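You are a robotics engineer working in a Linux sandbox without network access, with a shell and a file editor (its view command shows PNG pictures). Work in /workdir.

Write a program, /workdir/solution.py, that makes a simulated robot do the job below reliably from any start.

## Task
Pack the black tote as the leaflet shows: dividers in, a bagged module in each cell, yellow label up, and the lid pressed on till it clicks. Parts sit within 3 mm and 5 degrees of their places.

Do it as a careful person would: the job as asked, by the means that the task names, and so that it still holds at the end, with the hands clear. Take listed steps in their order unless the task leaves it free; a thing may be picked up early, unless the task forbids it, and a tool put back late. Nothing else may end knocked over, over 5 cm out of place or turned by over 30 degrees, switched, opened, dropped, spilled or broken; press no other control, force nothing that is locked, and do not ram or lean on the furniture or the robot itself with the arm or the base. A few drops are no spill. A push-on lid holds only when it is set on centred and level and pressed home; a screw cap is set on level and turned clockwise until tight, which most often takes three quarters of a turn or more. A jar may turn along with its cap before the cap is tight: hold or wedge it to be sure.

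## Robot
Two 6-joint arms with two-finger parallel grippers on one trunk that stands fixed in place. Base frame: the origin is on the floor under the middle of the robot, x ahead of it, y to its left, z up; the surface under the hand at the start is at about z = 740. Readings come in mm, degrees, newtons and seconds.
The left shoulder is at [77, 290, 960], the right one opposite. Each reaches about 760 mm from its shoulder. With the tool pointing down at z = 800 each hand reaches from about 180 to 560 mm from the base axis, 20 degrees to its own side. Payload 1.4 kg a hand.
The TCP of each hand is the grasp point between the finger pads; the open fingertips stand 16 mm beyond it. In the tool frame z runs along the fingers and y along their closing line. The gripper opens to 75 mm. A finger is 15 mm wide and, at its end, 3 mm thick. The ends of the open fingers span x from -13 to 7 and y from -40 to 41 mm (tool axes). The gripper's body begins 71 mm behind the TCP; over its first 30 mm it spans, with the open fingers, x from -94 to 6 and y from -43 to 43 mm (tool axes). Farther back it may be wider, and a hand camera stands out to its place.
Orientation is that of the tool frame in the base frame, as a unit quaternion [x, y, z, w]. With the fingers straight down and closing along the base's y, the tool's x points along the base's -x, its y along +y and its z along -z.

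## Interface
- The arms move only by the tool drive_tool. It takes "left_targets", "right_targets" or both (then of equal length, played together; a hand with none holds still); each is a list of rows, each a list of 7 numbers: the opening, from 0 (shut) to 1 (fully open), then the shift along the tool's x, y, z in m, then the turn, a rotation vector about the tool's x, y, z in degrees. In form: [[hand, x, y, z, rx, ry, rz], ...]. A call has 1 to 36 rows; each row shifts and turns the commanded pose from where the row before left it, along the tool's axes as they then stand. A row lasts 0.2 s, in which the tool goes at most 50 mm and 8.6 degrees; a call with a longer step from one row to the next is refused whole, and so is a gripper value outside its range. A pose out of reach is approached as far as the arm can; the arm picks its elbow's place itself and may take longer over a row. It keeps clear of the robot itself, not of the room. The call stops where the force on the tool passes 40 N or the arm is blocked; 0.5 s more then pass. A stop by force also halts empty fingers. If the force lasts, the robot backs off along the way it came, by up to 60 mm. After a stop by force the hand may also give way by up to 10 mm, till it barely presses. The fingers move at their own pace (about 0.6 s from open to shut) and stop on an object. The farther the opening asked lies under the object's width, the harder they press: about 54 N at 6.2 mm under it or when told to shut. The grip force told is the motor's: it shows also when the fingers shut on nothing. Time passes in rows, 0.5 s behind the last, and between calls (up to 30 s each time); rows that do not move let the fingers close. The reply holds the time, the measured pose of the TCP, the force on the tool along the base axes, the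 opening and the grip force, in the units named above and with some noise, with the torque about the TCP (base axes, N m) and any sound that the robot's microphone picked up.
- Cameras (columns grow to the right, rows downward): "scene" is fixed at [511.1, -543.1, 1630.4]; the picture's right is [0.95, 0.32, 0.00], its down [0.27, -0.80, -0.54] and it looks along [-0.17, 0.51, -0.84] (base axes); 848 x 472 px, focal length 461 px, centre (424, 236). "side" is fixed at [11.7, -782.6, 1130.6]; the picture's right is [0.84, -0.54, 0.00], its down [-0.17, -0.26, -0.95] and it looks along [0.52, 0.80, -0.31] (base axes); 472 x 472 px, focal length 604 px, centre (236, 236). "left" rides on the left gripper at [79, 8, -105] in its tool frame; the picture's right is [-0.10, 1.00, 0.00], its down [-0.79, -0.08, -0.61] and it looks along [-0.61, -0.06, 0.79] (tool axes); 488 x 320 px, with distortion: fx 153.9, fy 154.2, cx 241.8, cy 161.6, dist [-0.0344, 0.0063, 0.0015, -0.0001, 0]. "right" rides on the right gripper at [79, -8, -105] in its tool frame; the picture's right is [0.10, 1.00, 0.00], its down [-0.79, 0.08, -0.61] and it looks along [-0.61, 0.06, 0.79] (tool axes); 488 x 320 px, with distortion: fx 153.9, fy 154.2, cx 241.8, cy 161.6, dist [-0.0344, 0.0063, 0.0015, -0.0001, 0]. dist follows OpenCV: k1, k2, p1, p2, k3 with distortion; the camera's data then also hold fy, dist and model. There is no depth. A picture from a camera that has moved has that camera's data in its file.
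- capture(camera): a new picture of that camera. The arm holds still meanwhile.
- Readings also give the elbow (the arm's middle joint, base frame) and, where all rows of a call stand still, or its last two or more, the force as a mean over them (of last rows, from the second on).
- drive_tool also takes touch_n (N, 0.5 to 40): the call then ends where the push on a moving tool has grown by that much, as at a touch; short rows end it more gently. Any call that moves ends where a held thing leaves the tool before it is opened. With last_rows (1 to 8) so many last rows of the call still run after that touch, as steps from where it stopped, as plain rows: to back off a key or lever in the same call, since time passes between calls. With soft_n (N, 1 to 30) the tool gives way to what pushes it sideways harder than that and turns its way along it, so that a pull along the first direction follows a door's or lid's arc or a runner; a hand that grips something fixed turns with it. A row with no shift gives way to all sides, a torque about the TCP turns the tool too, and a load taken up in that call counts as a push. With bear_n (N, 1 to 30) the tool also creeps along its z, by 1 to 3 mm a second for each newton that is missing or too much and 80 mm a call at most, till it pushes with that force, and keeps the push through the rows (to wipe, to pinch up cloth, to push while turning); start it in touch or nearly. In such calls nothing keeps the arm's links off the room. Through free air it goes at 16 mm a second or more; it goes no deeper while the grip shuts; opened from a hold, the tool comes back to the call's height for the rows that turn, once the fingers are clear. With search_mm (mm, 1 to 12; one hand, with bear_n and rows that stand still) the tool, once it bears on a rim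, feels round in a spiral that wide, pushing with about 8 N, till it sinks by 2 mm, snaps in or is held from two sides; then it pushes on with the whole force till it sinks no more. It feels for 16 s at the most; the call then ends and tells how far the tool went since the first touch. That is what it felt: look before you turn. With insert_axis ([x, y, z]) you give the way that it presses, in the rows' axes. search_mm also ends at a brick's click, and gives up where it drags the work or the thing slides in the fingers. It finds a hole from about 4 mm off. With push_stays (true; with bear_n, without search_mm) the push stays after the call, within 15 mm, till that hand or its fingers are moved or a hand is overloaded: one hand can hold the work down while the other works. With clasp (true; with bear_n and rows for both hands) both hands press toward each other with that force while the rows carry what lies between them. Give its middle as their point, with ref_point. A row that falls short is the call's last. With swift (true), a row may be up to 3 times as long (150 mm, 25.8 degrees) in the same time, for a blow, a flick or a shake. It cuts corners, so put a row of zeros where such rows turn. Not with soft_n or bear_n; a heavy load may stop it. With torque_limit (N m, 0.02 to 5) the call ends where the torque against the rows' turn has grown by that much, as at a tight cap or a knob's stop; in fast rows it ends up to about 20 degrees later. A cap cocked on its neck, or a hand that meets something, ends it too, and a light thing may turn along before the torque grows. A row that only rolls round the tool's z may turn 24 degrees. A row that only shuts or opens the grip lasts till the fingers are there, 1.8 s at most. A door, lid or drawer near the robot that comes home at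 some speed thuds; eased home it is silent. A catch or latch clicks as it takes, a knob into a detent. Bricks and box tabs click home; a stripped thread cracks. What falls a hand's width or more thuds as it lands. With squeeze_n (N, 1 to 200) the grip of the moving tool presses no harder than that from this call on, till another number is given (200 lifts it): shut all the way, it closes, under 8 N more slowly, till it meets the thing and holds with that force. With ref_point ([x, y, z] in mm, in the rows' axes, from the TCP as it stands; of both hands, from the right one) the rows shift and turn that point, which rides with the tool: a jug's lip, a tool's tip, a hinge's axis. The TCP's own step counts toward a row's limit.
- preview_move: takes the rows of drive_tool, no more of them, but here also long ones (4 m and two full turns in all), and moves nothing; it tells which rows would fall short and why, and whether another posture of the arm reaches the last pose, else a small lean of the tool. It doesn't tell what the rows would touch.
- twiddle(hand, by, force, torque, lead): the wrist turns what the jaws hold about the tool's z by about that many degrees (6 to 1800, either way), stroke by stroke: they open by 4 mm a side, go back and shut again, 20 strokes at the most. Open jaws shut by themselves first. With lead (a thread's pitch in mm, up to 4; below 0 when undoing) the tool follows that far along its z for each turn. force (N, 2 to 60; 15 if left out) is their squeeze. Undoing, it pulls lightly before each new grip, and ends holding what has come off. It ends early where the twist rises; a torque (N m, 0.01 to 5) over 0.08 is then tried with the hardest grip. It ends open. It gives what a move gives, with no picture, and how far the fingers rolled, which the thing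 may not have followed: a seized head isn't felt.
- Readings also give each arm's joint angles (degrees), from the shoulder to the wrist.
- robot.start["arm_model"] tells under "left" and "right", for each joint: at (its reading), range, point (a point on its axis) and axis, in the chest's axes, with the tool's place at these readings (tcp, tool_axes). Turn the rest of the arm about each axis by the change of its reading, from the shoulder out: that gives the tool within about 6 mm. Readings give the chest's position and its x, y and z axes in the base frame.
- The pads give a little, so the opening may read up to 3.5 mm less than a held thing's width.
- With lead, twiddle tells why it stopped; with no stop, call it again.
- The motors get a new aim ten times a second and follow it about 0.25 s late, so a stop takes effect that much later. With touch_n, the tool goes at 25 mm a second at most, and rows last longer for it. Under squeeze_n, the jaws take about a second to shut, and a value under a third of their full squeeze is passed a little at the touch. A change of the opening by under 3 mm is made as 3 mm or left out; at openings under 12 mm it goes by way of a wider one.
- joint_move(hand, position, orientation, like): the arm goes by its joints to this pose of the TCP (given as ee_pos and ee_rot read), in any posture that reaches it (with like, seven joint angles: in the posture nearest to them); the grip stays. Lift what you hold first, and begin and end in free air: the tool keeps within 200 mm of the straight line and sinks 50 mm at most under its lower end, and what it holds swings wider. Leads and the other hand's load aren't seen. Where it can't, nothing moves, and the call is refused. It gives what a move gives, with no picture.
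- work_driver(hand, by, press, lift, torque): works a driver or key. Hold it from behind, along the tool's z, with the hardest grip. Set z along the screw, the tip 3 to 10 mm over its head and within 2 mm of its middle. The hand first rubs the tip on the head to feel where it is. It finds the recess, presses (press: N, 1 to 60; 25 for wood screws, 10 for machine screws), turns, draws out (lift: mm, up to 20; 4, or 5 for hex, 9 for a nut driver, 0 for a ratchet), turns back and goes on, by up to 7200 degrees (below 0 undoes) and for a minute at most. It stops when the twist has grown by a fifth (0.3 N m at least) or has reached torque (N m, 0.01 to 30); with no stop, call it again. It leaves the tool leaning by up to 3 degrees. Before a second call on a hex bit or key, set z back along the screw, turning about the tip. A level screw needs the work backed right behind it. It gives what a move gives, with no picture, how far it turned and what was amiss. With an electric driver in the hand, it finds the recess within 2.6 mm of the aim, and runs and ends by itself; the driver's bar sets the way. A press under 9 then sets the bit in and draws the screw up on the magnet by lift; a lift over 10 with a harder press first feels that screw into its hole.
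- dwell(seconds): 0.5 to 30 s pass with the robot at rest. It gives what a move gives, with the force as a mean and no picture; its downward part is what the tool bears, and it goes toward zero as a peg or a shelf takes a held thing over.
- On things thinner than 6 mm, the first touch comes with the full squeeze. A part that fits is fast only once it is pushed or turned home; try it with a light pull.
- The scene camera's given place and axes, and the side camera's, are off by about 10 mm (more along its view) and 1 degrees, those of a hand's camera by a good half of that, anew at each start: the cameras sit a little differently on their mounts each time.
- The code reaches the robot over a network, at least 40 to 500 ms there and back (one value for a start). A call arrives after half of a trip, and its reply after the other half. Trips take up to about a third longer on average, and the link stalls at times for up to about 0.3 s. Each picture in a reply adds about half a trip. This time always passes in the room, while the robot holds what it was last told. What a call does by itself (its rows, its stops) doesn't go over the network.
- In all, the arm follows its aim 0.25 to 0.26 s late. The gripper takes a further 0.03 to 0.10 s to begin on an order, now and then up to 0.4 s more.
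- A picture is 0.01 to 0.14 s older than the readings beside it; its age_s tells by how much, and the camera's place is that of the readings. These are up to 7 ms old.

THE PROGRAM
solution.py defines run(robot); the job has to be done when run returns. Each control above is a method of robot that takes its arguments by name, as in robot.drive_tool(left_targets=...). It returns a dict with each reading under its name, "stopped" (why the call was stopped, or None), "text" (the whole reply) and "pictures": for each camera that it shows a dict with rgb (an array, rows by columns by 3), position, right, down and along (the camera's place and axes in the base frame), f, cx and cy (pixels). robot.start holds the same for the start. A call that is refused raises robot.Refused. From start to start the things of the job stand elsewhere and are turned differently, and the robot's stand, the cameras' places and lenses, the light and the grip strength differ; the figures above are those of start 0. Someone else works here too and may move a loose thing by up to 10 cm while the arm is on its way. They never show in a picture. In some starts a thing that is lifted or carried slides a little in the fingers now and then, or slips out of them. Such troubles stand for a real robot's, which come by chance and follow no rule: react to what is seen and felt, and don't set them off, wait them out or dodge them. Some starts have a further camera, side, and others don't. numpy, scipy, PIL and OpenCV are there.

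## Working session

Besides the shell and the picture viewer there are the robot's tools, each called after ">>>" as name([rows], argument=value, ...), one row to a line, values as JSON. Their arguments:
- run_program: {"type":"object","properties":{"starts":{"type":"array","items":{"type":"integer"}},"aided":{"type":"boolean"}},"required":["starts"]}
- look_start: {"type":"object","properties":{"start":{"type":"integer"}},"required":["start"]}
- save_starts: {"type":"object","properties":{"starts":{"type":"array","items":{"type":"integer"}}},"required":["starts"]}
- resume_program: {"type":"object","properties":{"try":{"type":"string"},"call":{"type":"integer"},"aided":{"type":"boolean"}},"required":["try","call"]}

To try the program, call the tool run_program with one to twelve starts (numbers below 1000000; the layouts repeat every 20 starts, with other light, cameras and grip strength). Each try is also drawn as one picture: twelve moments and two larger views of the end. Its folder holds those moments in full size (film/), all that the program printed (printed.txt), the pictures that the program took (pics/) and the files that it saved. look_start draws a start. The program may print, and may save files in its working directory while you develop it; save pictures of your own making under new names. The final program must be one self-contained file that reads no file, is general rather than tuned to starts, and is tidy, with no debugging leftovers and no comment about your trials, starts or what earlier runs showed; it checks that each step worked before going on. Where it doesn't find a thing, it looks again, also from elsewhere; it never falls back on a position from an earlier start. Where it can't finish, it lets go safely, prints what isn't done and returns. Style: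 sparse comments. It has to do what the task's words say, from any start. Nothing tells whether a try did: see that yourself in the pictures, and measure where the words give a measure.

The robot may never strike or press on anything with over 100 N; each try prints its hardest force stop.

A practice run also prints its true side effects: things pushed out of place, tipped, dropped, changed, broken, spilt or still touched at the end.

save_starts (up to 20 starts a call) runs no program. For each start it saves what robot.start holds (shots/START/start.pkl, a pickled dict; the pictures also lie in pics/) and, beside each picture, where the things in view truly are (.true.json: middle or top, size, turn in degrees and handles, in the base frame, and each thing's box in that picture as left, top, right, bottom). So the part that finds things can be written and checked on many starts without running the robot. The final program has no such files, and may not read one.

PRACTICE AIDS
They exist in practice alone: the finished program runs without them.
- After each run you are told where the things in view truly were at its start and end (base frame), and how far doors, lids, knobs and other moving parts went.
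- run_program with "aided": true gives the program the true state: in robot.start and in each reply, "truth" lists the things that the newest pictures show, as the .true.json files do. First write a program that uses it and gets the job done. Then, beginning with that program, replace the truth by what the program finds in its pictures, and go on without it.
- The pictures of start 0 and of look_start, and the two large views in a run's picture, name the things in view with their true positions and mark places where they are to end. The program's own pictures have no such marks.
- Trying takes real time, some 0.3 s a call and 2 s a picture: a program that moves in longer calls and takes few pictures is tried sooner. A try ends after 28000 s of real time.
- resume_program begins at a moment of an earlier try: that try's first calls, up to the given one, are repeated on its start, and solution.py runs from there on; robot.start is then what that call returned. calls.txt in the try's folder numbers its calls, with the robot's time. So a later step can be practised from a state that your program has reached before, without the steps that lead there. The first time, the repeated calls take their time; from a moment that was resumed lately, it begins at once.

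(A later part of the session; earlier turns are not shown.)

```bash
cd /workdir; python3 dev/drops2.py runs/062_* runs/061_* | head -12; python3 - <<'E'
import numpy as np
R=np.load('/workdir/tmp/drops2.npy'); np.set_printoptions(precision=1,suppress=True,linewidth=200,threshold=99999)
r=np.hypot(R[:,13],R[:,14]); print(len(R),np.sqrt((r**2).mean())); print('run start side pitch elbow seat2 | esterr2 atrelease2 drop2 end2 h tilt')
print(R[np.argsort(-r)][:26])
E
grep -n -E "plan|SETBACK" runs/062_start477/log.txt | cut -c1-200 | sed -n 1,30p
```

```text
run start side pitch elbow seat2 | esterr2 atrelease2 drop2 end2 h tilt
-90 -25 13 mean [ 0.3  0.2 -0.1 -0.4  0.   0.1 -0.1 -0.3 23.1  0.5] std [0.4 0.5 0.5 0.6 0.8 0.5 0.8 0.7 6.5 0.5]
-25 -5 12 mean [ 0.2  0.3 -0.2 -0.2  0.1  0.  -0.1 -0.2 16.2  0.6] std [0.4 0.4 0.5 0.5 0.5 0.4 0.9 0.5 4.  0.5]
-5 15 7 mean [ 0.3 -0.4 -0.4  0.4  0.  -0.1 -0.4  0.2 23.3  0.3] std [0.3 0.6 0.3 0.6 0.5 0.3 0.3 0.7 5.1 0.5]
15 30 5 mean [ 0.4 -0.1 -0.7  0.5  0.  -0.2 -0.7  0.3 23.2  0.4] std [0.4 0.6 0.4 0.6 0.6 0.4 0.7 0.7 6.3 0.5]
30 46 18 mean [ 0.  -0.3 -0.1 -0.2  0.2 -0.1  0.1 -0.3 22.6  0.3] std [0.5 0.5 0.7 0.9 0.7 0.4 1.  0.8 5.  0.4]
46 70 27 mean [ 0.3 -0.1 -0.2  0.3 -0.   0.2 -0.2  0.5 20.9  0.4] std [0.6 0.7 0.7 1.  0.6 0.6 0.9 1.1 5.2 0.6]
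70 95 7 mean [ 0.1 -0.2 -0.1 -0.1  0.1  0.7  0.1  0.6 20.3  1.6] std [1.1 0.7 0.9 0.5 0.3 0.7 0.9 0.3 6.  0.5]
[[ 62.  446.    1.   67.7  65.5  46.5  44.5  -0.2  -1.3   0.5   2.5   0.    0.    0.5   2.5  22.    0. ]
 [ 62.  446.   -1.   51.8  47.7  15.5  44.5   0.8   0.7  -0.5  -0.5   0.   -0.   -0.5  -0.5  15.    0. ]
 [ 62.  446.   -1.   45.5  53.2 -15.5  44.5   0.7   0.7  -0.5  -0.5   0.   -0.   -0.5  -0.5  18.    0. ]
 [ 62.  446.   -1.   45.2  54.3  15.5 -44.5  -0.   -0.8  -0.5   0.5   1.   -0.    0.5   0.5  19.    1. ]
100 1.3928388277184118
run start side pitch elbow seat2 | esterr2 atrelease2 drop2 end2 h tilt
[[ 62.  497.    1.   80.3  35.5  46.5  44.5  -0.8  -0.9   0.5   1.5   3.    0.    3.5   1.5  26.    2. ]
 [ 62.  509.   -1.  -38.3  34.1  15.5  44.5  -0.9   0.1   1.5  -0.5   2.   -1.    3.5  -1.5  27.    1. ]
 [ 62.  489.   -1.   41.   52.1 -46.5  44.5  -1.2  -0.2   1.5  -0.5   2.   -0.    3.5  -0.5  29.    1. ]
 [ 62.  446.    1.   67.7  65.5  46.5  44.5  -0.2  -1.3   0.5   2.5   0.    0.    0.5   2.5  22.    0. ]
 [ 62.  489.   -1.   64.7  43.5  46.5 -44.5  -0.5  -0.9   0.5   1.5   0.    1.    0.5   2.5  24.    0. ]
 [ 62.  509.   -1.   65.8  41.9  46.5 -44.5   0.8  -0.5  -0.5   0.5  -2.   -0.   -2.5   0.5  26.    2. ]
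 [ 62.  517.    1.   80.7  33.4  46.5  44.5  -0.4  -0.8   0.5   1.5   0.    1.    0.5   2.5  27.    1. ]
 [ 62.  509.   -1.   49.5  49.8  15.5 -44.5   1.6   0.9  -1.5  -0.5   0.   -1.   -1.5  -1.5  17.    0. ]
 [ 61.  449.   -1.   49.3  55.6 -15.5  44.5   1.4   0.8  -1.5  -1.5   0.   -0.   -1.5  -1.5  15.    1. ]
 [ 61.  449.   -1.   49.5  51.3  15.5 -44.5   1.5   2.   -1.5  -1.5   0.   -0.   -1.5  -1.5  17.    0. ]
 [ 61.  449.   -1.  -38.3  33.3  15.5  44.5  -0.1   0.1   0.5  -0.5   1.   -1.    1.5  -1.5  27.    1. ]
 [ 62.  469.   -1.   52.   59.5 -15.5  44.5   0.5  -0.1  -1.5   0.5   0.    1.   -1.5   1.5  13.    2. ]
 [ 62.  448.   -1.   29.8  69.1 -46.5 -44.5   0.1  -0.3  -0.5   0.5  -1.   -0.   -1.5   0.5  24.    0. ]
 [ 62.  446.   -1.   37.   52.2 -46.5  44.5   0.1   0.3  -0.5  -1.5   0.   -0.   -0.5  -1.5  26.    0. ]
 [ 62.  446.   -1.   21.6  58.6 -46.5 -44.5   0.   -0.3  -0.5   1.5   0.   -0.   -0.5   1.5  29.    0. ]
 [ 62.  446.   -1.  -41.1  45.9  46.5 -44.5   0.3   0.7  -0.5  -1.5   0.    0.   -0.5  -1.5  29.    1. ]
 [ 62.  469.    1.  -30.2  47.6  46.5  44.5   0.4  -0.2  -0.5  -0.5  -1.   -0.   -1.5  -0.5  26.    1. ]
 [ 62.  454.   -1.    8.8  74.1 -46.5 -44.5   0.5  -0.6  -0.5   1.5   0.   -0.   -0.5   1.5  24.    0. ]
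 [ 62.  466.   -1.   37.   51.7 -46.5  44.5  -0.6   0.1   0.5  -1.5   0.   -0.    0.5  -1.5  26.    0. ]
 [ 62.  466.   -1.   51.9  49.2  15.5  44.5  -0.6   0.2   0.5  -0.5  -1.    2.   -0.5   1.5  17.    0. ]
 [ 62.  466.    1.   67.8  61.7  46.5  44.5  -0.2  -0.3   0.5   1.5   0.    0.    0.5   1.5  26.    0. ]
 [ 62.  497.   -1.  -30.6  49.  -15.5  44.5   0.1   0.3  -0.5   0.5  -1.    0.   -1.5   0.5  17.    1. ]
 [ 62.  469.   -1.   64.9  42.3  46.5 -44.5  -0.4  -1.5   0.5   2.5   0.   -1.    0.5   1.5  26.    1. ]
 [ 62.  469.   -1.  -18.2  50.3 -15.5 -44.5  -0.3  -0.3   0.5   0.5   1.    0.    1.5   0.5  16.    1. ]
 [ 62.  454.   -1.   56.6  43.   46.5 -44.5   0.1  -0.3   0.5   0.5   0.    1.    0.5   1.5  27.    0. ]
 [ 62.  454.   -1.   19.4  54.2 -15.5  44.5   1.1  -0.5  -1.5   0.5   0.   -1.   -1.5  -0.5  15.    0. ]]
9:p3 plan short divider 2.81 (left,[0.0 0.0 49.4],[0.0 -50.0 0.0])
44:p15 plan long divider 31.39 (left,[-28.0 0.0 50.9],[0.0 -35.0 0.0]) (right,[28.0 -0.0 46.6],[98.0 -0.0 151.0])
48:p17 plan long divider 29.67 (left,[-28.5 0.0 51.1],[0.0 -35.1 0.0]) (right,[28.0 -0.0 46.6],[98.0 -0.0 151.0])
54:p23 plan long divider 7.87 (right,[27.4 -0.0 46.1],[97.7 -0.0 151.2])
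100:p35 plan long divider 13.39 (left,[-45.0 0.0 48.2],[0.0 -58.0 0.0])
131:p45 plan long divider 22.74 (left,[-28.0 0.0 49.4],[0.0 -50.0 0.0])
164:p55 plan module 45.52 (right,[-13.0 0.0 63.3],[0.0 -28.0 0.0]) (left,[32.0 -0.0 58.9],[118.1 -0.0 135.8])
168:p57 plan module 42.16 (right,[-12.2 0.0 63.1],[0.0 -28.1 0.0]) (left,[0.0 0.0 -4.0],[0.0 180.0 0.0]) (right,[-32.0 0.0 58.9],[0.0 -82.0 0.0])
173:p63 plan module 64.51 (left,[2.6 0.0 -4.2],[-0.0 -179.5 -0.0]) (right,[44.3 0.0 29.0],[0.0 70.0 0.0]) (left,[-32.0 0.0 58.9],[0.0 -82.0 0.0])
178:p69 plan module 42.16 (right,[43.8 0.0 29.2],[0.0 69.7 0.0]) (left,[0.0 0.0 -4.0],[0.0 180.0 0.0]) (right,[-32.0 0.0 58.9],[0.0 -82.0 0.0])
183:p75 plan module 67.63 (left,[-1.0 0.0 -2.3],[0.0 179.9 0.0]) (right,[44.3 0.0 29.0],[0.0 70.0 0.0]) (left,[-32.0 0.0 58.9],[0.0 -82.0 0.0])
188:p81 SETBACK the module does not get into a hand that can place it
189:p81 plan module 42.16 (right,[44.9 0.0 26.2],[0.0 69.6 0.0]) (left,[0.0 0.0 -4.0],[0.0 180.0 0.0]) (right,[-32.0 0.0 58.9],[0.0 -82.0 0.0])
194:p87 plan module 68.33 (left,[1.1 0.0 -3.7],[-0.0 -180.0 -0.0]) (right,[44.3 0.0 29.0],[0.0 70.0 0.0]) (left,[-32.0 0.0 58.9],[0.0 -82.0 0.0])
199:p93 plan module 42.16 (right,[43.9 0.0 28.4],[0.0 70.0 0.0]) (left,[0.0 0.0 -4.0],[0.0 180.0 0.0]) (right,[-32.0 0.0 58.9],[0.0 -82.0 0.0])
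204:p99 plan module 66.00 (left,[-1.4 0.0 -3.8],[0.0 180.0 0.0]) (right,[44.3 0.0 29.0],[0.0 70.0 0.0]) (left,[-32.0 0.0 58.9],[0.0 -82.0 0.0])
209:p105 plan module 42.16 (right,[44.0 0.0 29.6],[0.0 70.2 0.0]) (left,[0.0 0.0 -4.0],[0.0 180.0 0.0]) (right,[-32.0 0.0 58.9],[0.0 -82.0 0.0])
214:p111 SETBACK the module does not get into a hand that can place it
215:p111 plan module 66.97 (left,[-0.7 0.0 -2.6],[-0.0 -180.0 -0.0]) (right,[44.3 0.0 29.0],[0.0 70.0 0.0]) (left,[-32.0 0.0 58.9],[0.0 -82.0 0.0])
220:p117 plan module 42.16 (right,[44.8 0.0 27.4],[0.0 69.9 0.0]) (left,[0.0 0.0 -4.0],[0.0 180.0 0.0]) (right,[-32.0 0.0 58.9],[0.0 -82.0 0.0])
225:p123 plan module 68.36 (left,[-0.0 0.0 -3.4],[-0.0 -179.8 -0.0]) (right,[44.3 0.0 29.0],[0.0 70.0 0.0]) (left,[-32.0 0.0 58.9],[0.0 -82.0 0.0])
230:p129 plan module 42.16 (right,[45.1 0.0 26.3],[0.0 69.7 0.0]) (left,[0.0 0.0 -4.0],[0.0 180.0 0.0]) (right,[-32.0 0.0 58.9],[0.0 -82.0 0.0])
235:p135 plan module 68.75 (left,[-0.4 0.0 -3.2],[0.0 179.8 0.0]) (right,[44.3 0.0 29.0],[0.0 70.0 0.0]) (left,[-32.0 0.0 58.9],[0.0 -82.0 0.0])
240:p141 SETBACK the module does not get into a hand that can place it
241:p141 plan module 42.16 (right,[44.6 0.0 28.4],[0.0 69.9 0.0]) (left,[0.0 0.0 -4.0],[0.0 180.0 0.0]) (right,[-32.0 0.0 58.9],[0.0 -82.0 0.0])
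246:p147 plan module 67.22 (left,[-1.6 0.0 -2.4],[0.0 179.9 0.0]) (right,[44.3 0.0 29.0],[0.0 70.0 0.0]) (left,[-32.0 0.0 58.9],[0.0 -82.0 0.0])
251:p153 plan module 42.16 (right,[44.5 0.0 28.3],[0.0 69.9 0.0]) (left,[0.0 0.0 -4.0],[0.0 180.0 0.0]) (right,[-32.0 0.0 58.9],[0.0 -82.0 0.0])
256:p159 plan module 66.77 (left,[-0.3 0.0 -3.0],[0.0 179.8 0.0]) (right,[44.3 0.0 29.0],[0.0 70.0 0.0]) (left,[-32.0 0.0 58.9],[0.0 -82.0 0.0])
261:p165 plan module 42.16 (right,[43.3 0.0 28.0],[0.0 70.0 0.0]) (left,[0.0 0.0 -4.0],[0.0 180.0 0.0]) (right,[-32.0 0.0 58.9],[0.0 -82.0 0.0])
266:p171 SETBACK the module does not get into a hand that can place it
```

```bash
cd /workdir && ls && ls runs | tail -5 && diff -r src tmp/src_052; cat final.sh; cat build.sh
```

```text
build.sh
dev
ends
ends_037
final.sh
pics
runs
shots
solution.py
src
start0
tmp
062_start497
062_start509
062_start517
062_start537
062_start557
diff -r src/g_scene.py tmp/src_052/g_scene.py
156c156
<         axes, marks = part.T[:3, :3], Thing('', part.solids[1:], part)  # labels and cut edges blur least into the dark
---
>         axes = part.T[:3, :3]
160,161c160,161
<             shifts, doubt = corners((0,), (0,), np.arange(9)), np.maximum(part.play, (0, 0, 1.5, 0, 0.7, 0))
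<         self.put(part, self.tote, part.place @ shift(*best_shift(views, marks, self.known, shifts @ axes.T, 1.5)[1] @ axes), doubt)
---
>             shifts, doubt = corners((0,), (0,), np.arange(-1, 9)), np.maximum(part.play, (0, 0, 1.5, 0, 0.7, 0))
>         self.put(part, self.tote, part.place @ shift(*best_shift(views, part, self.known, shifts @ axes.T, 1.5)[1] @ axes), doubt)
diff -r src/h_planning.py tmp/src_052/h_planning.py
24,25d23
<     if part.colour == 'bag':  # a nearly level hand reaches farthest; it holds the near corner, to keep its camera off the tote
<         sides += [(np.eye(4), height, 8, thickness, (-32,), (82,), 0)]
126,128c124,125
<                 stretch = max(0, 45 - arm.joints_for(T)[2])
<                 if lean < 15:  # a module falls true only from a steady hand, which a stretched arm has not
<                     yield 4 * lean + stretch * (0.25 * stretch if part.colour == 'bag' else 0.15), (arm, grip), k
---
>                 if lean < 15:
>                     yield 4 * lean + 0.15 * max(0, 45 - arm.joints_for(T)[2]), (arm, grip), k
diff -r src/i_job.py tmp/src_052/i_job.py
276c276
<         """Makes sure that the tote is seen, and the held part too unless the tote and the hand hide it."""
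---
>         """Makes sure that the held part and the tote are both seen."""
282,283c282
<             hidden = found[part][1] < 12 and part.T[2, 3] < CARD_TOP
<             if tote_seen and (hidden or share(found[part]) > 0.4):
---
>             if tote_seen and share(found[part]) > 0.4:
#!/bin/bash
cd /workdir; cat src/*.py | grep -v '# dev$' | python3 -c "
import re,sys
sys.stdout.write(re.sub(r'\n{4,}', '\n\n\n', sys.stdin.read()))" > solution.py
python3 -c "import solution"; python3 -m pyflakes solution.py 2>/dev/null; wc -l solution.py
#!/bin/bash
cd /workdir; cat src/*.py > solution.py
if [ -n "$1" ]; then cat dev/rec.py "$@" >> solution.py; fi
python3 -c "import solution"
```

```bash
cd /workdir && cat src/h_planning.py
```

```text
# ---------------------------------------------------------------- grips and routes

LEANS = np.array(sorted(np.arange(-40, 40.1, 0.25), key=abs))
TILTS = np.array([turn(x=angle) for angle in LEANS])
FLIPS = (np.eye(4), turn(z=180))
PITCHES = (-40, -30, -20, -10, 0, 10, 20, 28, 35, 43, 50, 58, 66, 74)
RELAY = 16  # the cost of a hand-over; a degree of lean at the seat costs 4


class Grip:
    """The tool's pose in a part's frame, and the width between the fingers."""

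    def __init__(self, pose, width, cost=0.0):
        self.pose, self.width, self.cost = pose, width, cost
        self.opening = min(width + 21, 75)


def grips(part):
    """Ways to hold a part: by its faces from any edge or, for when it lies flat, by its edges from a face."""
    length, thickness, height = part.size
    sides = [(np.eye(4), height, part.depth, thickness, part.offsets, PITCHES, 0)]
    if part.colour == 'bag':  # a nearly level hand reaches farthest; it holds the near corner, to keep its camera off the tote
        sides += [(np.eye(4), height, 8, thickness, (-32,), (82,), 0)]
    if part.colour != 'blue':
        few, depths = (-20, 0, 20, 35, 50), {min(part.depth, thickness - 0.4), 8 if thickness < 8 else 12}
        sides += [(turn(y=180), height, part.depth, thickness, part.offsets, few, 1)]
        sides += [(turn(y=angle), length, part.depth, thickness, (0, -12, 12), few, 1) for angle in (90, -90)]
        sides += [(turn(x=angle), thickness, depth, height, part.offsets, few, 4 - 0.2 * depth) for angle in (90, -90) for depth in depths]
    for side, extent, depth, width, offsets, pitches, cost in sides:
        for flip, offset, pitch in itertools.product(FLIPS, offsets, pitches):
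            tool = turn(y=-pitch) @ DOWN
            tip = apply(tool, [(6.7, 0, 16), (-3.2, 0, 16)])[:, 2].min()
            T = part.middle @ side @ flip @ shift(offset, 0, extent / 2 - depth - tip) @ tool
            yield Grip(T, width, cost + 3 * abs(offset) / length + 0.0015 * (pitch - 10) ** 2)


def leaned(arm, place, grasp, pivot=0.0, margin=1.5):
    """The tool's pose for a part at this place, and the least lean about the part's length that brings it in reach."""
    tilts = TILTS.copy()
    tilts[:, :3, 3] = np.reshape(pivot, (-1, 1)) * ([0, 0, 1] - TILTS[:, :3, 2])
    for count in 1, None:
        poses = place @ tilts[:count] @ grasp
        room = np.minimum(arm.margin(poses), margin)
        if room.max() == margin:
            return poses[room.argmax()], abs(LEANS[room.argmax()])
    return poses[room.argmax()], np.inf


@functools.lru_cache(64)
def hand_solids(gap):
    """The hand as it has to be kept clear, with the hollow behind each finger filled."""
    fingers = finger_pair(gap)
    backs = [np.vstack([solid.points[solid.points[:, 0] < 0] for solid in finger]) for finger in (fingers[:5], fingers[5:])]
    return fingers + [Solid(points, '') for points in backs] + CAMERA


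@functools.lru_cache(64)
def hand_points(gap, spacing=3):
    solids = hand_solids(gap) + [box((-94, 6), 50, (-101, -68), '')]
    return np.vstack([np.linspace(a, b, int(np.linalg.norm(b - a) / spacing) + 2) for solid in solids for a, b in solid.ends])


CORE = np.vstack([np.linspace((-44, 0, -240), (-44, 0, -80), 9), np.linspace((-44, 0, -80), (0, 0, 0), 5), (79, 0, -105)])


def room(scene, T, gap, but=None):
    """How far a hand at this pose is from all that stands."""
    standing = [thing for thing in scene.known if thing is not but and not isinstance(thing.parent, Arm)]
    return clearance(apply(T, hand_points(gap)), [scene.surroundings, *standing])


def meeting(giver, given, taken):
    """A pose of a part in the air at which two hands can hold it with these grips, each from its own side."""
    for one, other in (given, taken), (taken, given):
        points = apply(other.pose, hand_points(other.opening, 8))
        if clearance(points, [Thing(solids=hand_solids(one.opening) + PALM, place=one.pose)]) < 8:
            return None
    score = np.zeros(len(MEETINGS))
    for arm, grip in (giver, given), (giver.other, taken):
        poses = MEETINGS @ grip.pose
        outward = (poses @ [0, 0, -200, 1])[:, 1] * arm.side
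        margin = np.minimum(arm.margin(poses), arm.margin(poses @ shift(z=-80)) + 5)
        score += np.minimum(margin - 20, 0) + 0.3 * np.minimum(outward - 120, 0) + 3 * np.minimum(-poses[:, 2, 2] - 0.5, 0)
    return MEETINGS[score.argmax()] if score.max() > -15 else None


MEETINGS = np.array([shift(x, 0, 930) @ pose(rot=rot) for x in (290, 360) for rot in Rotation.random(3000, random_state=0).as_matrix()])


class Planner:
    """Finds the hands and grips that take one of some like parts to a seat with the least lean.

    The first hand opens by so much more than the part's width, keeps so far from all else, and shuns poses that have failed.
    """

    def __init__(self, scene, parts, seat, watcher, failed, spare, least):
        self.scene, self.parts, self.watcher, self.goal = scene, parts, watcher, scene.tote.T @ seat
        self.failed, self.spare, self.least = failed, spare, least
        self.holder = next((arm for arm in scene.arms if arm.held), None)
        self.grips = list(grips(parts[0]))
        self.pickable, self.placeable, self.meeting = map(functools.cache, (self.pickable, self.placeable, meeting))

    def starts(self):
        """Cost, hand and grip, and part, for all that are in reach."""
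        if self.holder:
            yield 0, (self.holder, self.holder.grip_now), self.holder.held
            return
        for arm, grip, part in itertools.product(self.scene.arms, self.grips, self.parts):
            upward = (part.T @ grip.pose)[2]
            if upward[2] < -0.25 and abs(upward[1]) < 0.75:
                T, lean = leaned(arm, shift(z=10) @ part.T, grip.pose, part.height / 2, 3)
                cost = grip.cost + lean * (6 if part.thickness < 8 < 9 * part.T[2, 2] else 1) + 0.3 * (arm is self.watcher)
                cost += 0.5 * (T[1, 3] * arm.side < 0) + 0.2 * (T[1, 0] * arm.side < 0) + 0.001 * np.hypot(*(T - self.goal)[:2, 3])
                cost += sum(max(0, 4 - 0.05 * np.linalg.norm((T - U) * [60, 60, 60, 1])) for other, U in self.failed if other is arm)
                if cost < 60:
                    yield cost, (arm, grip), part

    def ends(self, holds):
        """Cost, hand and grip, and half turns of the part, for all that reach the seat."""
        part, entry = self.parts[0], raised(self.goal, max(RIB_TOP, self.goal[2, 3]))
        for (arm, grip), k in itertools.product(holds, range(2)):
            if grip.pose[2, 3] > part.height - 22 and grip.width == part.thickness:
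                T, lean = leaned(arm, entry @ FLIPS[k], grip.pose, 0, 1 if arm is self.holder else 3)
                stretch = max(0, 45 - arm.joints_for(T)[2])
                if lean < 15:  # a module falls true only from a steady hand, which a stretched arm has not
                    yield 4 * lean + stretch * (0.25 * stretch if part.colour == 'bag' else 0.15), (arm, grip), k

    def pickable(self, hold, part):
        arm, grip = hold
        T, least = leaned(arm, part.T, grip.pose, part.height / 2)[0], self.least - 4 * (part.thickness < 8 < grip.width)
        return arm is self.holder or all(room(self.scene, T @ shift(z=-back), min(grip.width + self.spare, 75), part) > least for back in (0, 20))

    def placeable(self, hold, k):
        (arm, grip), part = hold, self.parts[0]
        T = leaned(arm, self.goal @ shift(z=part.drop) @ FLIPS[k], grip.pose, 20)[0]
        return room(self.scene, T, grip.width + 5, part) > (-4 if arm is self.holder else 1)

    def first_sound(self, routes):
        for route in sorted(routes, key=cheapest):
            _, part, holds, k = route
            if (self.pickable(holds[0], part) and self.placeable(holds[-1], k)
                    and all(self.meeting(*given, taken[1]) is not None for given, taken in zip(holds, holds[1:]))):
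                return route
        return None

    def route(self):
        """Cost, part, the hands and grips that it passes through, and its half turns at the seat; or None."""
        starts = list(self.starts())
        ends = list(self.ends([*itertools.product(self.scene.arms, self.grips)] + [start[1] for start in starts if self.holder]))
        direct = self.first_sound(
            (first + last + 0.03 * max(0, abs(twist(inv(part.T) @ self.goal @ FLIPS[k])[5]) - 100), part, [start], k)
            for first, start, part in starts for last, end, k in ends if start == end)
        if direct and direct[0] < RELAY or self.parts[0] is self.scene.lid:
            return direct
        starts, ends = self.shortlist(starts, self.pickable), self.shortlist([(c + hold[1].cost, hold, k) for c, hold, k in ends], self.placeable)
        between = [grip for grip in self.grips if grip.pose[2, 2] > -0.4 and grip.cost < 1.7]
        routes = [direct] if direct else []
        for arm in self.scene.arms:
            routes += [(first + last + RELAY, part, [start, end], k)
                       for first, start, part in starts[arm] for last, end, k in ends[arm.other]]
            routes += [(first + last + 2 * RELAY + grip.cost, part, [start, (arm.other, grip), end], k)
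                       for first, start, part in starts[arm][:25] for last, end, k in ends[arm][:25] for grip in between]
        return self.first_sound(routes)

    def shortlist(self, options, sound):
        """For each hand, the cheapest sound option with each grip."""
        kept = {}
        for option in sorted(options, key=cheapest):
            if option[1] not in kept and sound(*option[1:]):
                kept[option[1]] = option
        return {arm: [option for hold, option in kept.items() if hold[0] is arm] for arm in self.scene.arms}
```

```bash
cd /workdir && cat src/i_job.py
```

```text
# ---------------------------------------------------------------- the job

class Setback(Exception):
    """A step went wrong in a way that another try may mend."""


class Trouble(Exception):
    """Something that another try does not mend."""


class Packer:
    CLEAR = RIM + 18  # a part's underside over the tote

    def __init__(self, robot):
        self.scene = Scene(robot)
        self.robot = robot  # dev
        self.arms, self.watcher, self.views = self.scene.arms, None, []
        self.setbacks, self.failed = 0, []

    # moving

    def mind_grips(self):
        for part in [arm.held for arm in self.arms if arm.held and not arm.holds(arm.width)]:
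            self.scene.lose(part)
            raise Setback(f'the {part.name} slipped out')

    def move(self, arm, *goals, **options):
        stop = arm.go(*goals, **options)
        self.mind_grips()
        return stop

    def travel(self, arm, goal, **options):
        """Goes to a pose by way of a height that clears all that is on the table."""
        for margin in 0.5, 5:
            over = [shift(z=max(0, self.scene.top + 20 - arm.lowest(T))) @ T for T in (arm.T, goal)]
            if not self.move(arm, *over, goal, margin=margin, **options):
                return
        raise Setback(f'the {arm.hand} arm was stopped on its way')

    def park(self, arm):
        goal = shift(220, 400 * arm.side, 980) @ DOWN
        if arm is self.watcher:
            self.watcher = None
        if np.linalg.norm(arm.T[:3, 3] - goal[:3, 3]) > 40:
            self.travel(arm, goal)

    # looking

    def look(self, *arms, loose=None):
        """Corrects what is known by new pictures, unless a loose thing shows in them to have been moved."""
        arms[0].rest()
        self.mind_grips()
        self.views = [arm.picture() for arm in arms if arm]
        if loose and self.scene.displaced(self.views[0], loose):
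            self.scene.forget(loose)
            raise Setback(f'the {loose.name} has been moved')
        return traced(self, self.scene.read(self.views))  # dev
        return self.scene.read(self.views)

    def viewpoints(self, spot, height=360):
        """Hands and poses from which a camera looks down on a spot, the best first."""
        options = []
        for arm, swing in itertools.product(self.arms, (0, 35, -35)):
            heading = np.degrees(np.arctan2(spot[1] - 300 * arm.side, spot[0] - 60)) + swing
            for pitch in range(-8, 40, 4):
                eye = shift(*spot[:2], TABLE + height) @ turn(z=heading) @ shift(x=(30 - height) * np.tan(np.radians(pitch + 17)))
                goal = eye @ turn(y=-pitch) @ DOWN @ shift(*-arm.mount[:3, 3])
                if arm.margin(goal) > 12 and not arm.held:
                    options.append((pitch + abs(swing) - 0.05 * spot[1] * arm.side, arm, goal))
                    break
        return [option[1:] for option in sorted(options, key=cheapest)]

    def visit(self, arm, goal):
        self.park(arm.other)
        self.travel(arm, shift(z=max(0, 930 - arm.T[2, 3])) @ arm.T)
        arm.opening, self.watcher = 0.2, None
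        self.travel(arm, goal)
        return self.look(arm)

    def find(self, base, spot):
        """Searches for a thing that stands on the table: about this spot first, then all over."""
        self.scene.forget(base)
        for k, start in enumerate([spot, spot, (430, 0), (430, 260), (430, -260), (260, 0), (300, 330), (300, -330)]):
            for _ in range(2):
                options = [] if start is None else self.viewpoints(start)
                if options:
                    self.visit(*options[k % 2 % len(options)])
                    start = self.scene.search(self.views[0], base)
                if base in self.scene.known:
                    return
        raise Trouble(f'the {base.name} is not to be seen')

    def locate(self, part):
        """Searches for a part that has fallen or been moved: about where it was, then all over."""
        scene = self.scene
        for spot, height in (part.last_seen, 260), (part.last_seen, 360), ((430, 0), 360), ((430, 280), 360), ((430, -280), 360):
            views = []
            for offset in (0, -100), (-20, 0), (70, 0), (0, 100):
                for arm, goal in self.viewpoints(np.add(spot, offset), height)[:1]:
                    self.visit(arm, goal)
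                    views.append(self.views[0].kept())
            if len(views) > 1 and scene.retrieve(views, part, spot, height - 120):
                break
        else:
            return
        for (parts, seat), flip in itertools.product(self.steps(), FLIPS):
            off = twist(inv(scene.tote.T @ seat @ flip) @ part.T)
            if part in parts and part is not scene.lid and np.abs(off).max() < 6 and off[2] < 3.5 and not self.taken(seat):
                scene.lodge(part, scene.tote, inv(scene.tote.T) @ part.T, part.play)

    def survey(self):
        scene = self.scene
        if scene.known: return  # dev
        for arm in self.arms:
            views = []
            for x, y, yaw in (260, 200, 0), (230, 300, 35), (300, 230, -25), (220, 330, 10):
                arm.go(shift(x, y * arm.side, 950) @ turn(z=yaw * arm.side) @ turn(y=15) @ DOWN)
                arm.rest()
                views.append(arm.picture())
                if len(views) > 1 and arm.find_fingers(views):
                    break
            else:
                raise Trouble(f'the {arm.hand} camera does not show its fingers')
        self.find(scene.nest, (480, -20))
        x, y = scene.nest.T[:2, 3]
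        for base, spot in (scene.lid, (x - 180, y - 10)), (scene.bag_holder, (x - 50, y - 280)), (scene.card_holder, (x - 30, y + 270)):
            self.find(base, spot)

    def recover(self):
        """Finds again what has been lost from sight."""
        scene = self.scene
        for thing in scene.all:
            if thing not in scene.known:
                if getattr(thing, 'last_seen', None) is not None:
                    self.locate(thing)
                elif thing.parent is None:
                    self.find(thing, thing.T[:2, 3])

    def watch(self, arm, spot, busy, bearings=(25, 15, 35, 45)):
        """Stands a hand where its camera sees a spot from the side, clear of the other hand's poses."""
        other, options = np.vstack([apply(T, CORE) for T in busy]), []
        for distance, bearing, pitch in itertools.product(range(250, 391, 20), bearings, (15, 5, 28, -5)):
            eye = shift(*spot[:2], 960) @ turn(z=-bearing * arm.side) @ shift(x=-distance)
            goal = eye @ turn(z=45 * arm.side) @ turn(y=-pitch) @ DOWN @ shift(*-arm.mount[:3, 3])
            berth = np.linalg.norm(apply(goal, CORE)[:, None] - other, axis=2).min()
            options.append((-min(arm.margin(goal), 6) - 0.3 * min(berth, 150 + 15 * (self.setbacks % 4)), goal))
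        arm.opening = 0.2
        self.travel(arm, min(options, key=cheapest)[1])
        self.watcher = arm

    # fetching

    def sight(self, arm, part):
        """Makes sure that a part is where it is thought to be and, after a mishap, that its neighbours are."""
        scene, base = self.scene, part.parent or part
        loose = base if base in scene.colours and self.setbacks % 2 == 0 else None
        found = self.look(arm, loose=loose)
        log('at part', tuple(found[part]), part.T[:3, 3])  # dev
        if share(found[part]) < 0.4:
            if loose and share(found[base]) < 0.4:
                scene.forget(base)
            else:
                scene.lose(part)
            raise Setback(f'the {part.name} is not where it was')
        for other in scene.known if self.setbacks % 2 else ():
            if other.solids[0].colour == part.colour and other.parent is not scene.tote and found[other][1] > 50 and share(found[other]) < 0.3:
                scene.lose(other)
                raise Setback(f'a {other.name} has been knocked')

    def seize(self, arm, part, grip, goal):
        """Shuts the fingers on a part. Draws them back if they have not met it."""
        opening, edgewise = 75 * arm.opening, part.thickness < 8 < grip.width
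        if arm.settle(goal @ shift(z=3 * edgewise), 1.3) < 8:
            arm.grip(0, squeeze_n=15 if edgewise else part.squeeze)
            log('gripped', arm.gap, arm.reply[arm.hand + '_finger_force'], arm.force, twist(inv(arm.T) @ part.T @ grip.pose))  # dev
            if arm.holds(grip.width):
                return True
            arm.grip(opening)
        arm.go(arm.T @ shift(z=-40), step=20)
        return False

    def pick(self, arm, part, grip, spare, meanwhile):
        def over(back, pivot=grip.pose[2, 3]):
            return leaned(arm, shift(*back * outward) @ part.T, grip.pose, pivot)[0]

        lodged = part.parent is not None
        outward = part.T[:3, 2] if lodged else -(part.T @ grip.pose)[:3, 2]
        arm.opening = min(grip.width + spare, 75) / 75
        self.failed.append((arm, over(0)))
        self.travel(arm, over(50))
        meanwhile()
        self.sight(arm, part)
        arm.go(over(part.depth + 8), step=15)
        self.sight(arm, part)
        arm.settle(over(part.depth + 8), spare / 5)
        arm.go(over(0), step=8)
        # a leaning hand tips a standing module over its foot, so that it comes to lie flat between the fingers
        if not self.seize(arm, part, grip, over(0, 0) if part.parent is self.scene.bag_holder else over(0)):
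            self.scene.lose(part)
            raise Setback(f'the fingers missed the {part.name}')
        self.failed.pop()
        self.scene.take(part, arm, grip.pose, grip.width)
        if not lodged and part.thickness < 8 and part.T[2, 2] > 0.95:  # aslant, it would jam between the holder's posts
            self.move(arm, self.aim(arm, squared(part.T)), step=10, rest=1)
        out = part.T @ shift(z=20) if lodged else shift(z=20) @ part.T
        self.move(arm, *[self.aim(arm, place) for place in (out, shift(z=max(0, self.CLEAR - out[2, 3])) @ out)], step=20)

    def hand_over(self, giver, grip):
        part, taker = giver.held, giver.other
        self.park(taker)
        self.travel(giver, meeting(giver, giver.grip_now, grip) @ inv(part.place))
        taker.opening = grip.opening / 75
        aside = max((shift(y=y, z=-80) for y in (120, -120)), key=lambda offset: taker.margin(part.T @ grip.pose @ offset))
        for offsets, step in ([aside], 40), ([shift(z=-80), shift(z=-35)], 20), ([np.eye(4)], 8):
            stop = taker.go(*[part.T @ grip.pose @ offset for offset in offsets], step=step)
            found = self.look(giver, taker)
            log('meet', stop, tuple(found[part]), twist(inv(taker.T) @ part.T @ grip.pose))  # dev
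            if stop or share(found[part]) < 0.3:
                taker.go(part.T @ grip.pose @ shift(z=-90), step=20)
                raise Setback('the hands did not meet')
        if not self.seize(taker, part, grip, part.T @ grip.pose):
            raise Setback(f'the {taker.hand} hand missed the {part.name}')
        opening = giver.grip_now.opening
        self.scene.take(part, taker, grip.pose, grip.width)
        giver.grip(opening)
        giver.go(giver.T @ shift(z=-70), step=20)
        self.park(giver)

    def aim(self, arm, place, pivot=0):
        return leaned(arm, place, inv(arm.held.place), pivot)[0]

    def plan(self, parts, seat):
        """A route for one of these parts, and how far to open for it. Fallen ones come first; at last a finger may edge its way in."""
        at_hand = [part for part in parts if part in self.scene.known]
        fallen = [part for part in at_hand if part.parent is None]
        for some, spare, least in (fallen, 21, 2), (at_hand, 21, 2), (at_hand, 8, 1), (at_hand, 8, -6):
            route = some and Planner(self.scene, some, seat, self.watcher, self.failed, spare, least).route()
            if route:
                return route, spare
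        raise Trouble(f'the {parts[0].name} is {"out of reach" if at_hand else "lost"}')

    def fetch(self, parts, seat):
        """Brings one of these parts over a seat, in view of the other hand. Gives the arm, and the seat turned to suit."""
        scene, watching = self.scene, False
        for _ in range(5):
            parts = [arm.held for arm in self.arms if arm.held] or parts
            route, spare = self.plan(parts, seat)
            _, part, ((arm, grip), *later), k = route
            log('plan', part.name, route[0], *[(a.hand, g.pose[:3, 3], twist(g.pose @ DOWN)[3:]) for a, g in route[2]])  # dev
            goal = scene.tote.T @ seat @ FLIPS[k]
            busy = [leaned(arm, raised(goal, z), grip.pose)[0] for z in (self.CLEAR, RIB_TOP, goal[2, 3])]
            if not arm.held:
                watching = not later and (part.T - goal)[1, 3] * arm.side > 150
                if not watching or self.watcher is not arm.other:
                    self.park(arm.other)
                if self.watcher is arm:
                    self.park(arm)
                self.pick(arm, part, grip, spare, lambda: watching and self.watch(arm.other, goal[:3, 3], busy))
            elif later:
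                self.hand_over(arm, later[0][1])
                watching = False
            if arm.held and not later:
                if not watching:
                    self.park(arm.other)
                self.travel(arm, self.aim(arm, raised(goal, self.CLEAR)), step=30)
                if not watching:
                    self.watch(arm.other, goal[:3, 3], busy)
                return arm, seat @ FLIPS[k]
        raise Setback(f'the {parts[0].name} does not get into a hand that can place it')

    # placing

    def check(self, arm):
        """Makes sure that the tote is seen, and the held part too unless the tote and the hand hide it."""
        scene, part = self.scene, arm.held
        for _ in range(2):
            found = self.look(arm, self.watcher)
            log('held', tuple(found[part]), tuple(found[scene.tote]), 'in tote', twist(inv(scene.tote.T) @ part.T))  # dev
            tote_seen = share(found[scene.tote]) > 0.5 or part is scene.lid
            hidden = found[part][1] < 12 and part.T[2, 3] < CARD_TOP
            if tote_seen and (hidden or share(found[part]) > 0.4):
                return
            self.move(arm, shift(z=6) @ arm.T)
        if not tote_seen:
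            scene.forget(scene.nest)
        raise Setback(f'the {part.name} and the tote are not seen together')

    def steer(self, arm, seat, z):
        """The tool's pose with the held part above its seat. A leaning module points at it, as far as its cell lets it."""
        sunk = max(0, CARD_TOP - z)
        pointing = np.maximum(sunk - 3.6 / np.sin(np.radians(np.abs(LEANS) + 0.01)), -min(sunk, 10))
        return self.aim(arm, raised(self.scene.tote.T @ seat, z), pointing if arm.held in self.scene.modules else sunk / 2)

    def miss(self, arm, seat, z):
        part = arm.held
        miss = twist(inv(part.T) @ self.steer(arm, seat, z) @ part.place)
        log('  cen', miss)  # dev
        return np.linalg.norm(miss * [1, 1, 0.5, 0.3, 0.3, part.length / 115])

    def line_up(self, arm, seat, within, heights):
        """Brings the held part straight above its seat, between two heights, till a look bears that out."""
        def height():
            return np.clip(arm.held.T[2, 3], *heights)

        for looks in range(5):
            for _ in range(5):
                if self.miss(arm, seat, height()) < within:
                    break
                self.move(arm, self.steer(arm, seat, height() - arm.behind), rest=2, gain=(0.6, 0.6, 0))
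            self.check(arm)
            if self.miss(arm, seat, height()) < within + 0.15 * (1 + looks):
                break

    def lower(self, arm, seat, z, stride=6):
        """Lowers the held part step by step, steering it. Tells whether it got there."""
        part = arm.held
        for _ in range(50):
            if part.T[2, 3] < z + 1.5:
                return True
            aim = part.T[2, 3] - arm.behind - np.clip(part.T[2, 3] - z, 2, stride)
            stop = self.move(arm, self.steer(arm, seat, aim), step=stride / 2 + 1, gain=(0.35, 0.35, 0))
            log('  low', twist(inv(self.scene.tote.T @ seat) @ part.T), arm.force, arm.behind)  # dev
            if stop or arm.behind > 16:
                break
        self.move(arm, arm.T, gain=(0, 0, 0))
        return False

    def insert(self, parts, seat):
        scene = self.scene
        if abs(seat[1, 3]) > 40:  # an outer cell has a rib in its inner corner
            seat = shift(x=0.6 * np.sign(seat[0, 3])) @ seat
        arm, seat = self.fetch(parts, seat)
        part = arm.held
        gap, spare = (24, 7.5) if part in scene.modules else (11, 3)
        self.check(arm)
        self.lower(arm, seat, RIM + 4, 8)
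        self.line_up(arm, seat, 0.8 if part.thickness < 8 else 1.5, (RIM, RIM + 12))
        if not self.lower(arm, seat, CARD_TOP - 12):
            self.move(arm, self.aim(arm, raised(part.T, RIM + 8)), step=20)
            raise Setback(f'the {part.name} does not go in')
        self.check(arm)
        end = spare + next(z for z in np.arange(FLOOR - 2, RIM + 60) if room(scene, self.steer(arm, seat, z), gap + 3) > 0.5)
        if not self.lower(arm, seat, end):
            end = part.T[2, 3] + 3
        if part in scene.modules:
            self.line_up(arm, seat, 0.65, (end - 1, end + 1.5))
        log('release', end, twist(inv(scene.tote.T @ seat) @ part.T), arm.force, room(scene, arm.T, gap))  # dev
        arm.grip(gap)
        log('opened', arm.gap, twist(inv(scene.tote.T @ seat) @ part.T))  # dev
        if arm.gap < gap - 1.2:
            arm.grip(gap - 3.1)
        grasp, held = inv(part.place), part.T
        scene.lodge(part, scene.tote, seat, part.play)
        arm.go(leaned(arm, shift(z=25) @ held, grasp, part.height)[0], step=12)
        arm.opening = 0.6 if room(scene, arm.T, 45) > 3 else arm.opening
        arm.go(leaned(arm, raised(held, max(RIM - 15, held[2, 3] + 28)), grasp, part.height)[0], step=20)
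        self.look(arm, self.watcher)
        found = scene.landed(self.views, part)
        trace(self, found, True)  # dev
        off = twist(inv(seat) @ part.place)
        log('PLACED', part.name, tuple(found[part]), off)  # dev
        if share(found[part]) < 0.25 or off[2] > 3.5:
            scene.lose(part)
            raise Setback(f'the {part.name} is not seen in its seat')

    def close(self, seat):
        scene, lid = self.scene, self.scene.lid
        arm, seat = self.fetch([lid], seat)
        arm.clicked = False
        for _ in range(3):
            self.check(arm)
            self.lower(arm, seat, RIM + 5, 6)
            for bearings in (80, 70, 90), (25, 15, 35, 45):
                self.watch(arm.other, lid.centre, [arm.T], bearings)
                self.line_up(arm, seat, 0.6, (RIM + 3, RIM + 10))
            self.lower(arm, seat, RIM - 12, 4)
            self.check(arm)
            if lid.T[2, 3] < RIM - 3:
                break
            self.move(arm, self.aim(arm, raised(lid.T, RIM + 10)), step=10)
        else:
            raise Setback('the lid does not go over the rim')
        rest = arm.T
        for depth in range(12, 160, 6):
            stop = arm.go(shift(z=-depth) @ rest, step=6, gain=(0, 0, 0))
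            log('press', stop, twist(inv(scene.tote.T @ seat) @ lid.T), arm.force)  # dev
            if stop or arm.force[2] > 37 or arm.clicked:
                break
        arm.go(shift(z=-3) @ rest, step=10)
        if not arm.clicked:
            raise Setback('the lid did not click')
        arm.grip(30)
        scene.lodge(lid, scene.tote, seat, lid.play)
        arm.go(shift(z=45) @ rest, step=20)
        found = self.look(arm, self.watcher)
        log('LID', arm.clicked, tuple(found[lid]), twist(inv(seat) @ lid.place))  # dev
        if share(found[lid]) < 0.3:
            scene.lose(lid)
            raise Trouble('the lid clicked, but is not seen on the tote')

    # the whole

    def taken(self, seat, mm=10, degrees=25):
        offs = [twist(inv(seat @ flip @ part.middle) @ part.place @ part.middle) for part in self.scene.contents(self.scene.tote) for flip in FLIPS]
        return any(np.linalg.norm(off[:3]) <= mm and np.linalg.norm(off[3:]) <= degrees for off in offs)

    def steps(self):
        scene, floor = self.scene, shift(z=FLOOR - TABLE)
        yield [scene.short], floor @ turn(z=90)
        for y in -31, 0, 31:
            yield scene.longs, floor @ shift(y=y)
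        for side, y in itertools.product((1, -1), (-46.5, -15.5, 15.5, 46.5)):
            yield scene.modules, floor @ shift(side * 44.5, y)
        yield [scene.lid], shift(z=62)

    def pack(self):
        scene = self.scene
        self.survey()
        for parts, seat in self.steps():
            self.setbacks, self.failed = 0, []
            while not self.taken(seat):
                try:
                    self.recover()
                    if parts[0] is scene.lid:
                        self.close(seat)
                    elif not self.taken(seat):
                        self.insert([part for part in parts if part.parent is not scene.tote], seat)
                    snapshot(self)  # dev
                except Setback as setback:
                    log('SETBACK', setback)  # dev
                    self.setbacks += 1
                    if self.setbacks == 12:
                        raise Trouble(setback) from None
                    print(f'{setback}; trying again')

    def let_go(self, arm):
        """Sets what a hand holds down on the freest patch of the table."""
        others = np.array([thing.T[:2, 3] for thing in self.scene.known if thing is not arm.held])
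        spots = corners(range(-200, 41, 40), range(-440, 441, 40), (0,)) + self.scene.nest.T[:3, 3] * [1, 1, 0]
        low = shift(*-arm.held.centre[:2], TABLE + 3 - arm.lowest(arm.T)) @ arm.T

        def freedom(spot):
            return min(np.linalg.norm(others - spot[:2], axis=1).min(), 220) + 10 * min(arm.margin(shift(*spot) @ low), 3)

        self.park(arm.other)
        self.travel(arm, shift(*max(spots, key=freedom)) @ low, step=20)
        arm.grip(min(arm.width + 25, 75))
        self.scene.lose(arm.held)
        arm.go(arm.T @ shift(z=-40), step=20)

    def leave(self):
        """Empties the hands and takes them clear of the tote."""
        for arm in sorted(self.arms, key=lambda arm: not arm.held):
            with contextlib.suppress(Setback):
                if arm.held:
                    self.let_go(arm)
            with contextlib.suppress(Setback):
                self.park(arm)

    def report(self):
        missing = collections.Counter(parts[0].name for parts, seat in self.steps() if not self.taken(seat))
        astray = collections.Counter(parts[0].name for parts, seat in self.steps() if not self.taken(seat, 3, 5)) - missing
        for fault, names in ('Not in place', missing), ('Packed, but measured to be over 3 mm or 5 degrees off', astray):
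            if names:
                print(f'{fault}:', ', '.join(f'{count} x {name}' for name, count in names.items()))
        if not missing and not astray:
            print('The tote is packed and its lid has clicked.')


def run(robot):
    packer = Packer(robot)
    try:
        packer.pack()
    except Exception as trouble:
        print(f'Cannot go on: {trouble}')
    packer.report()
    packer.leave()
```

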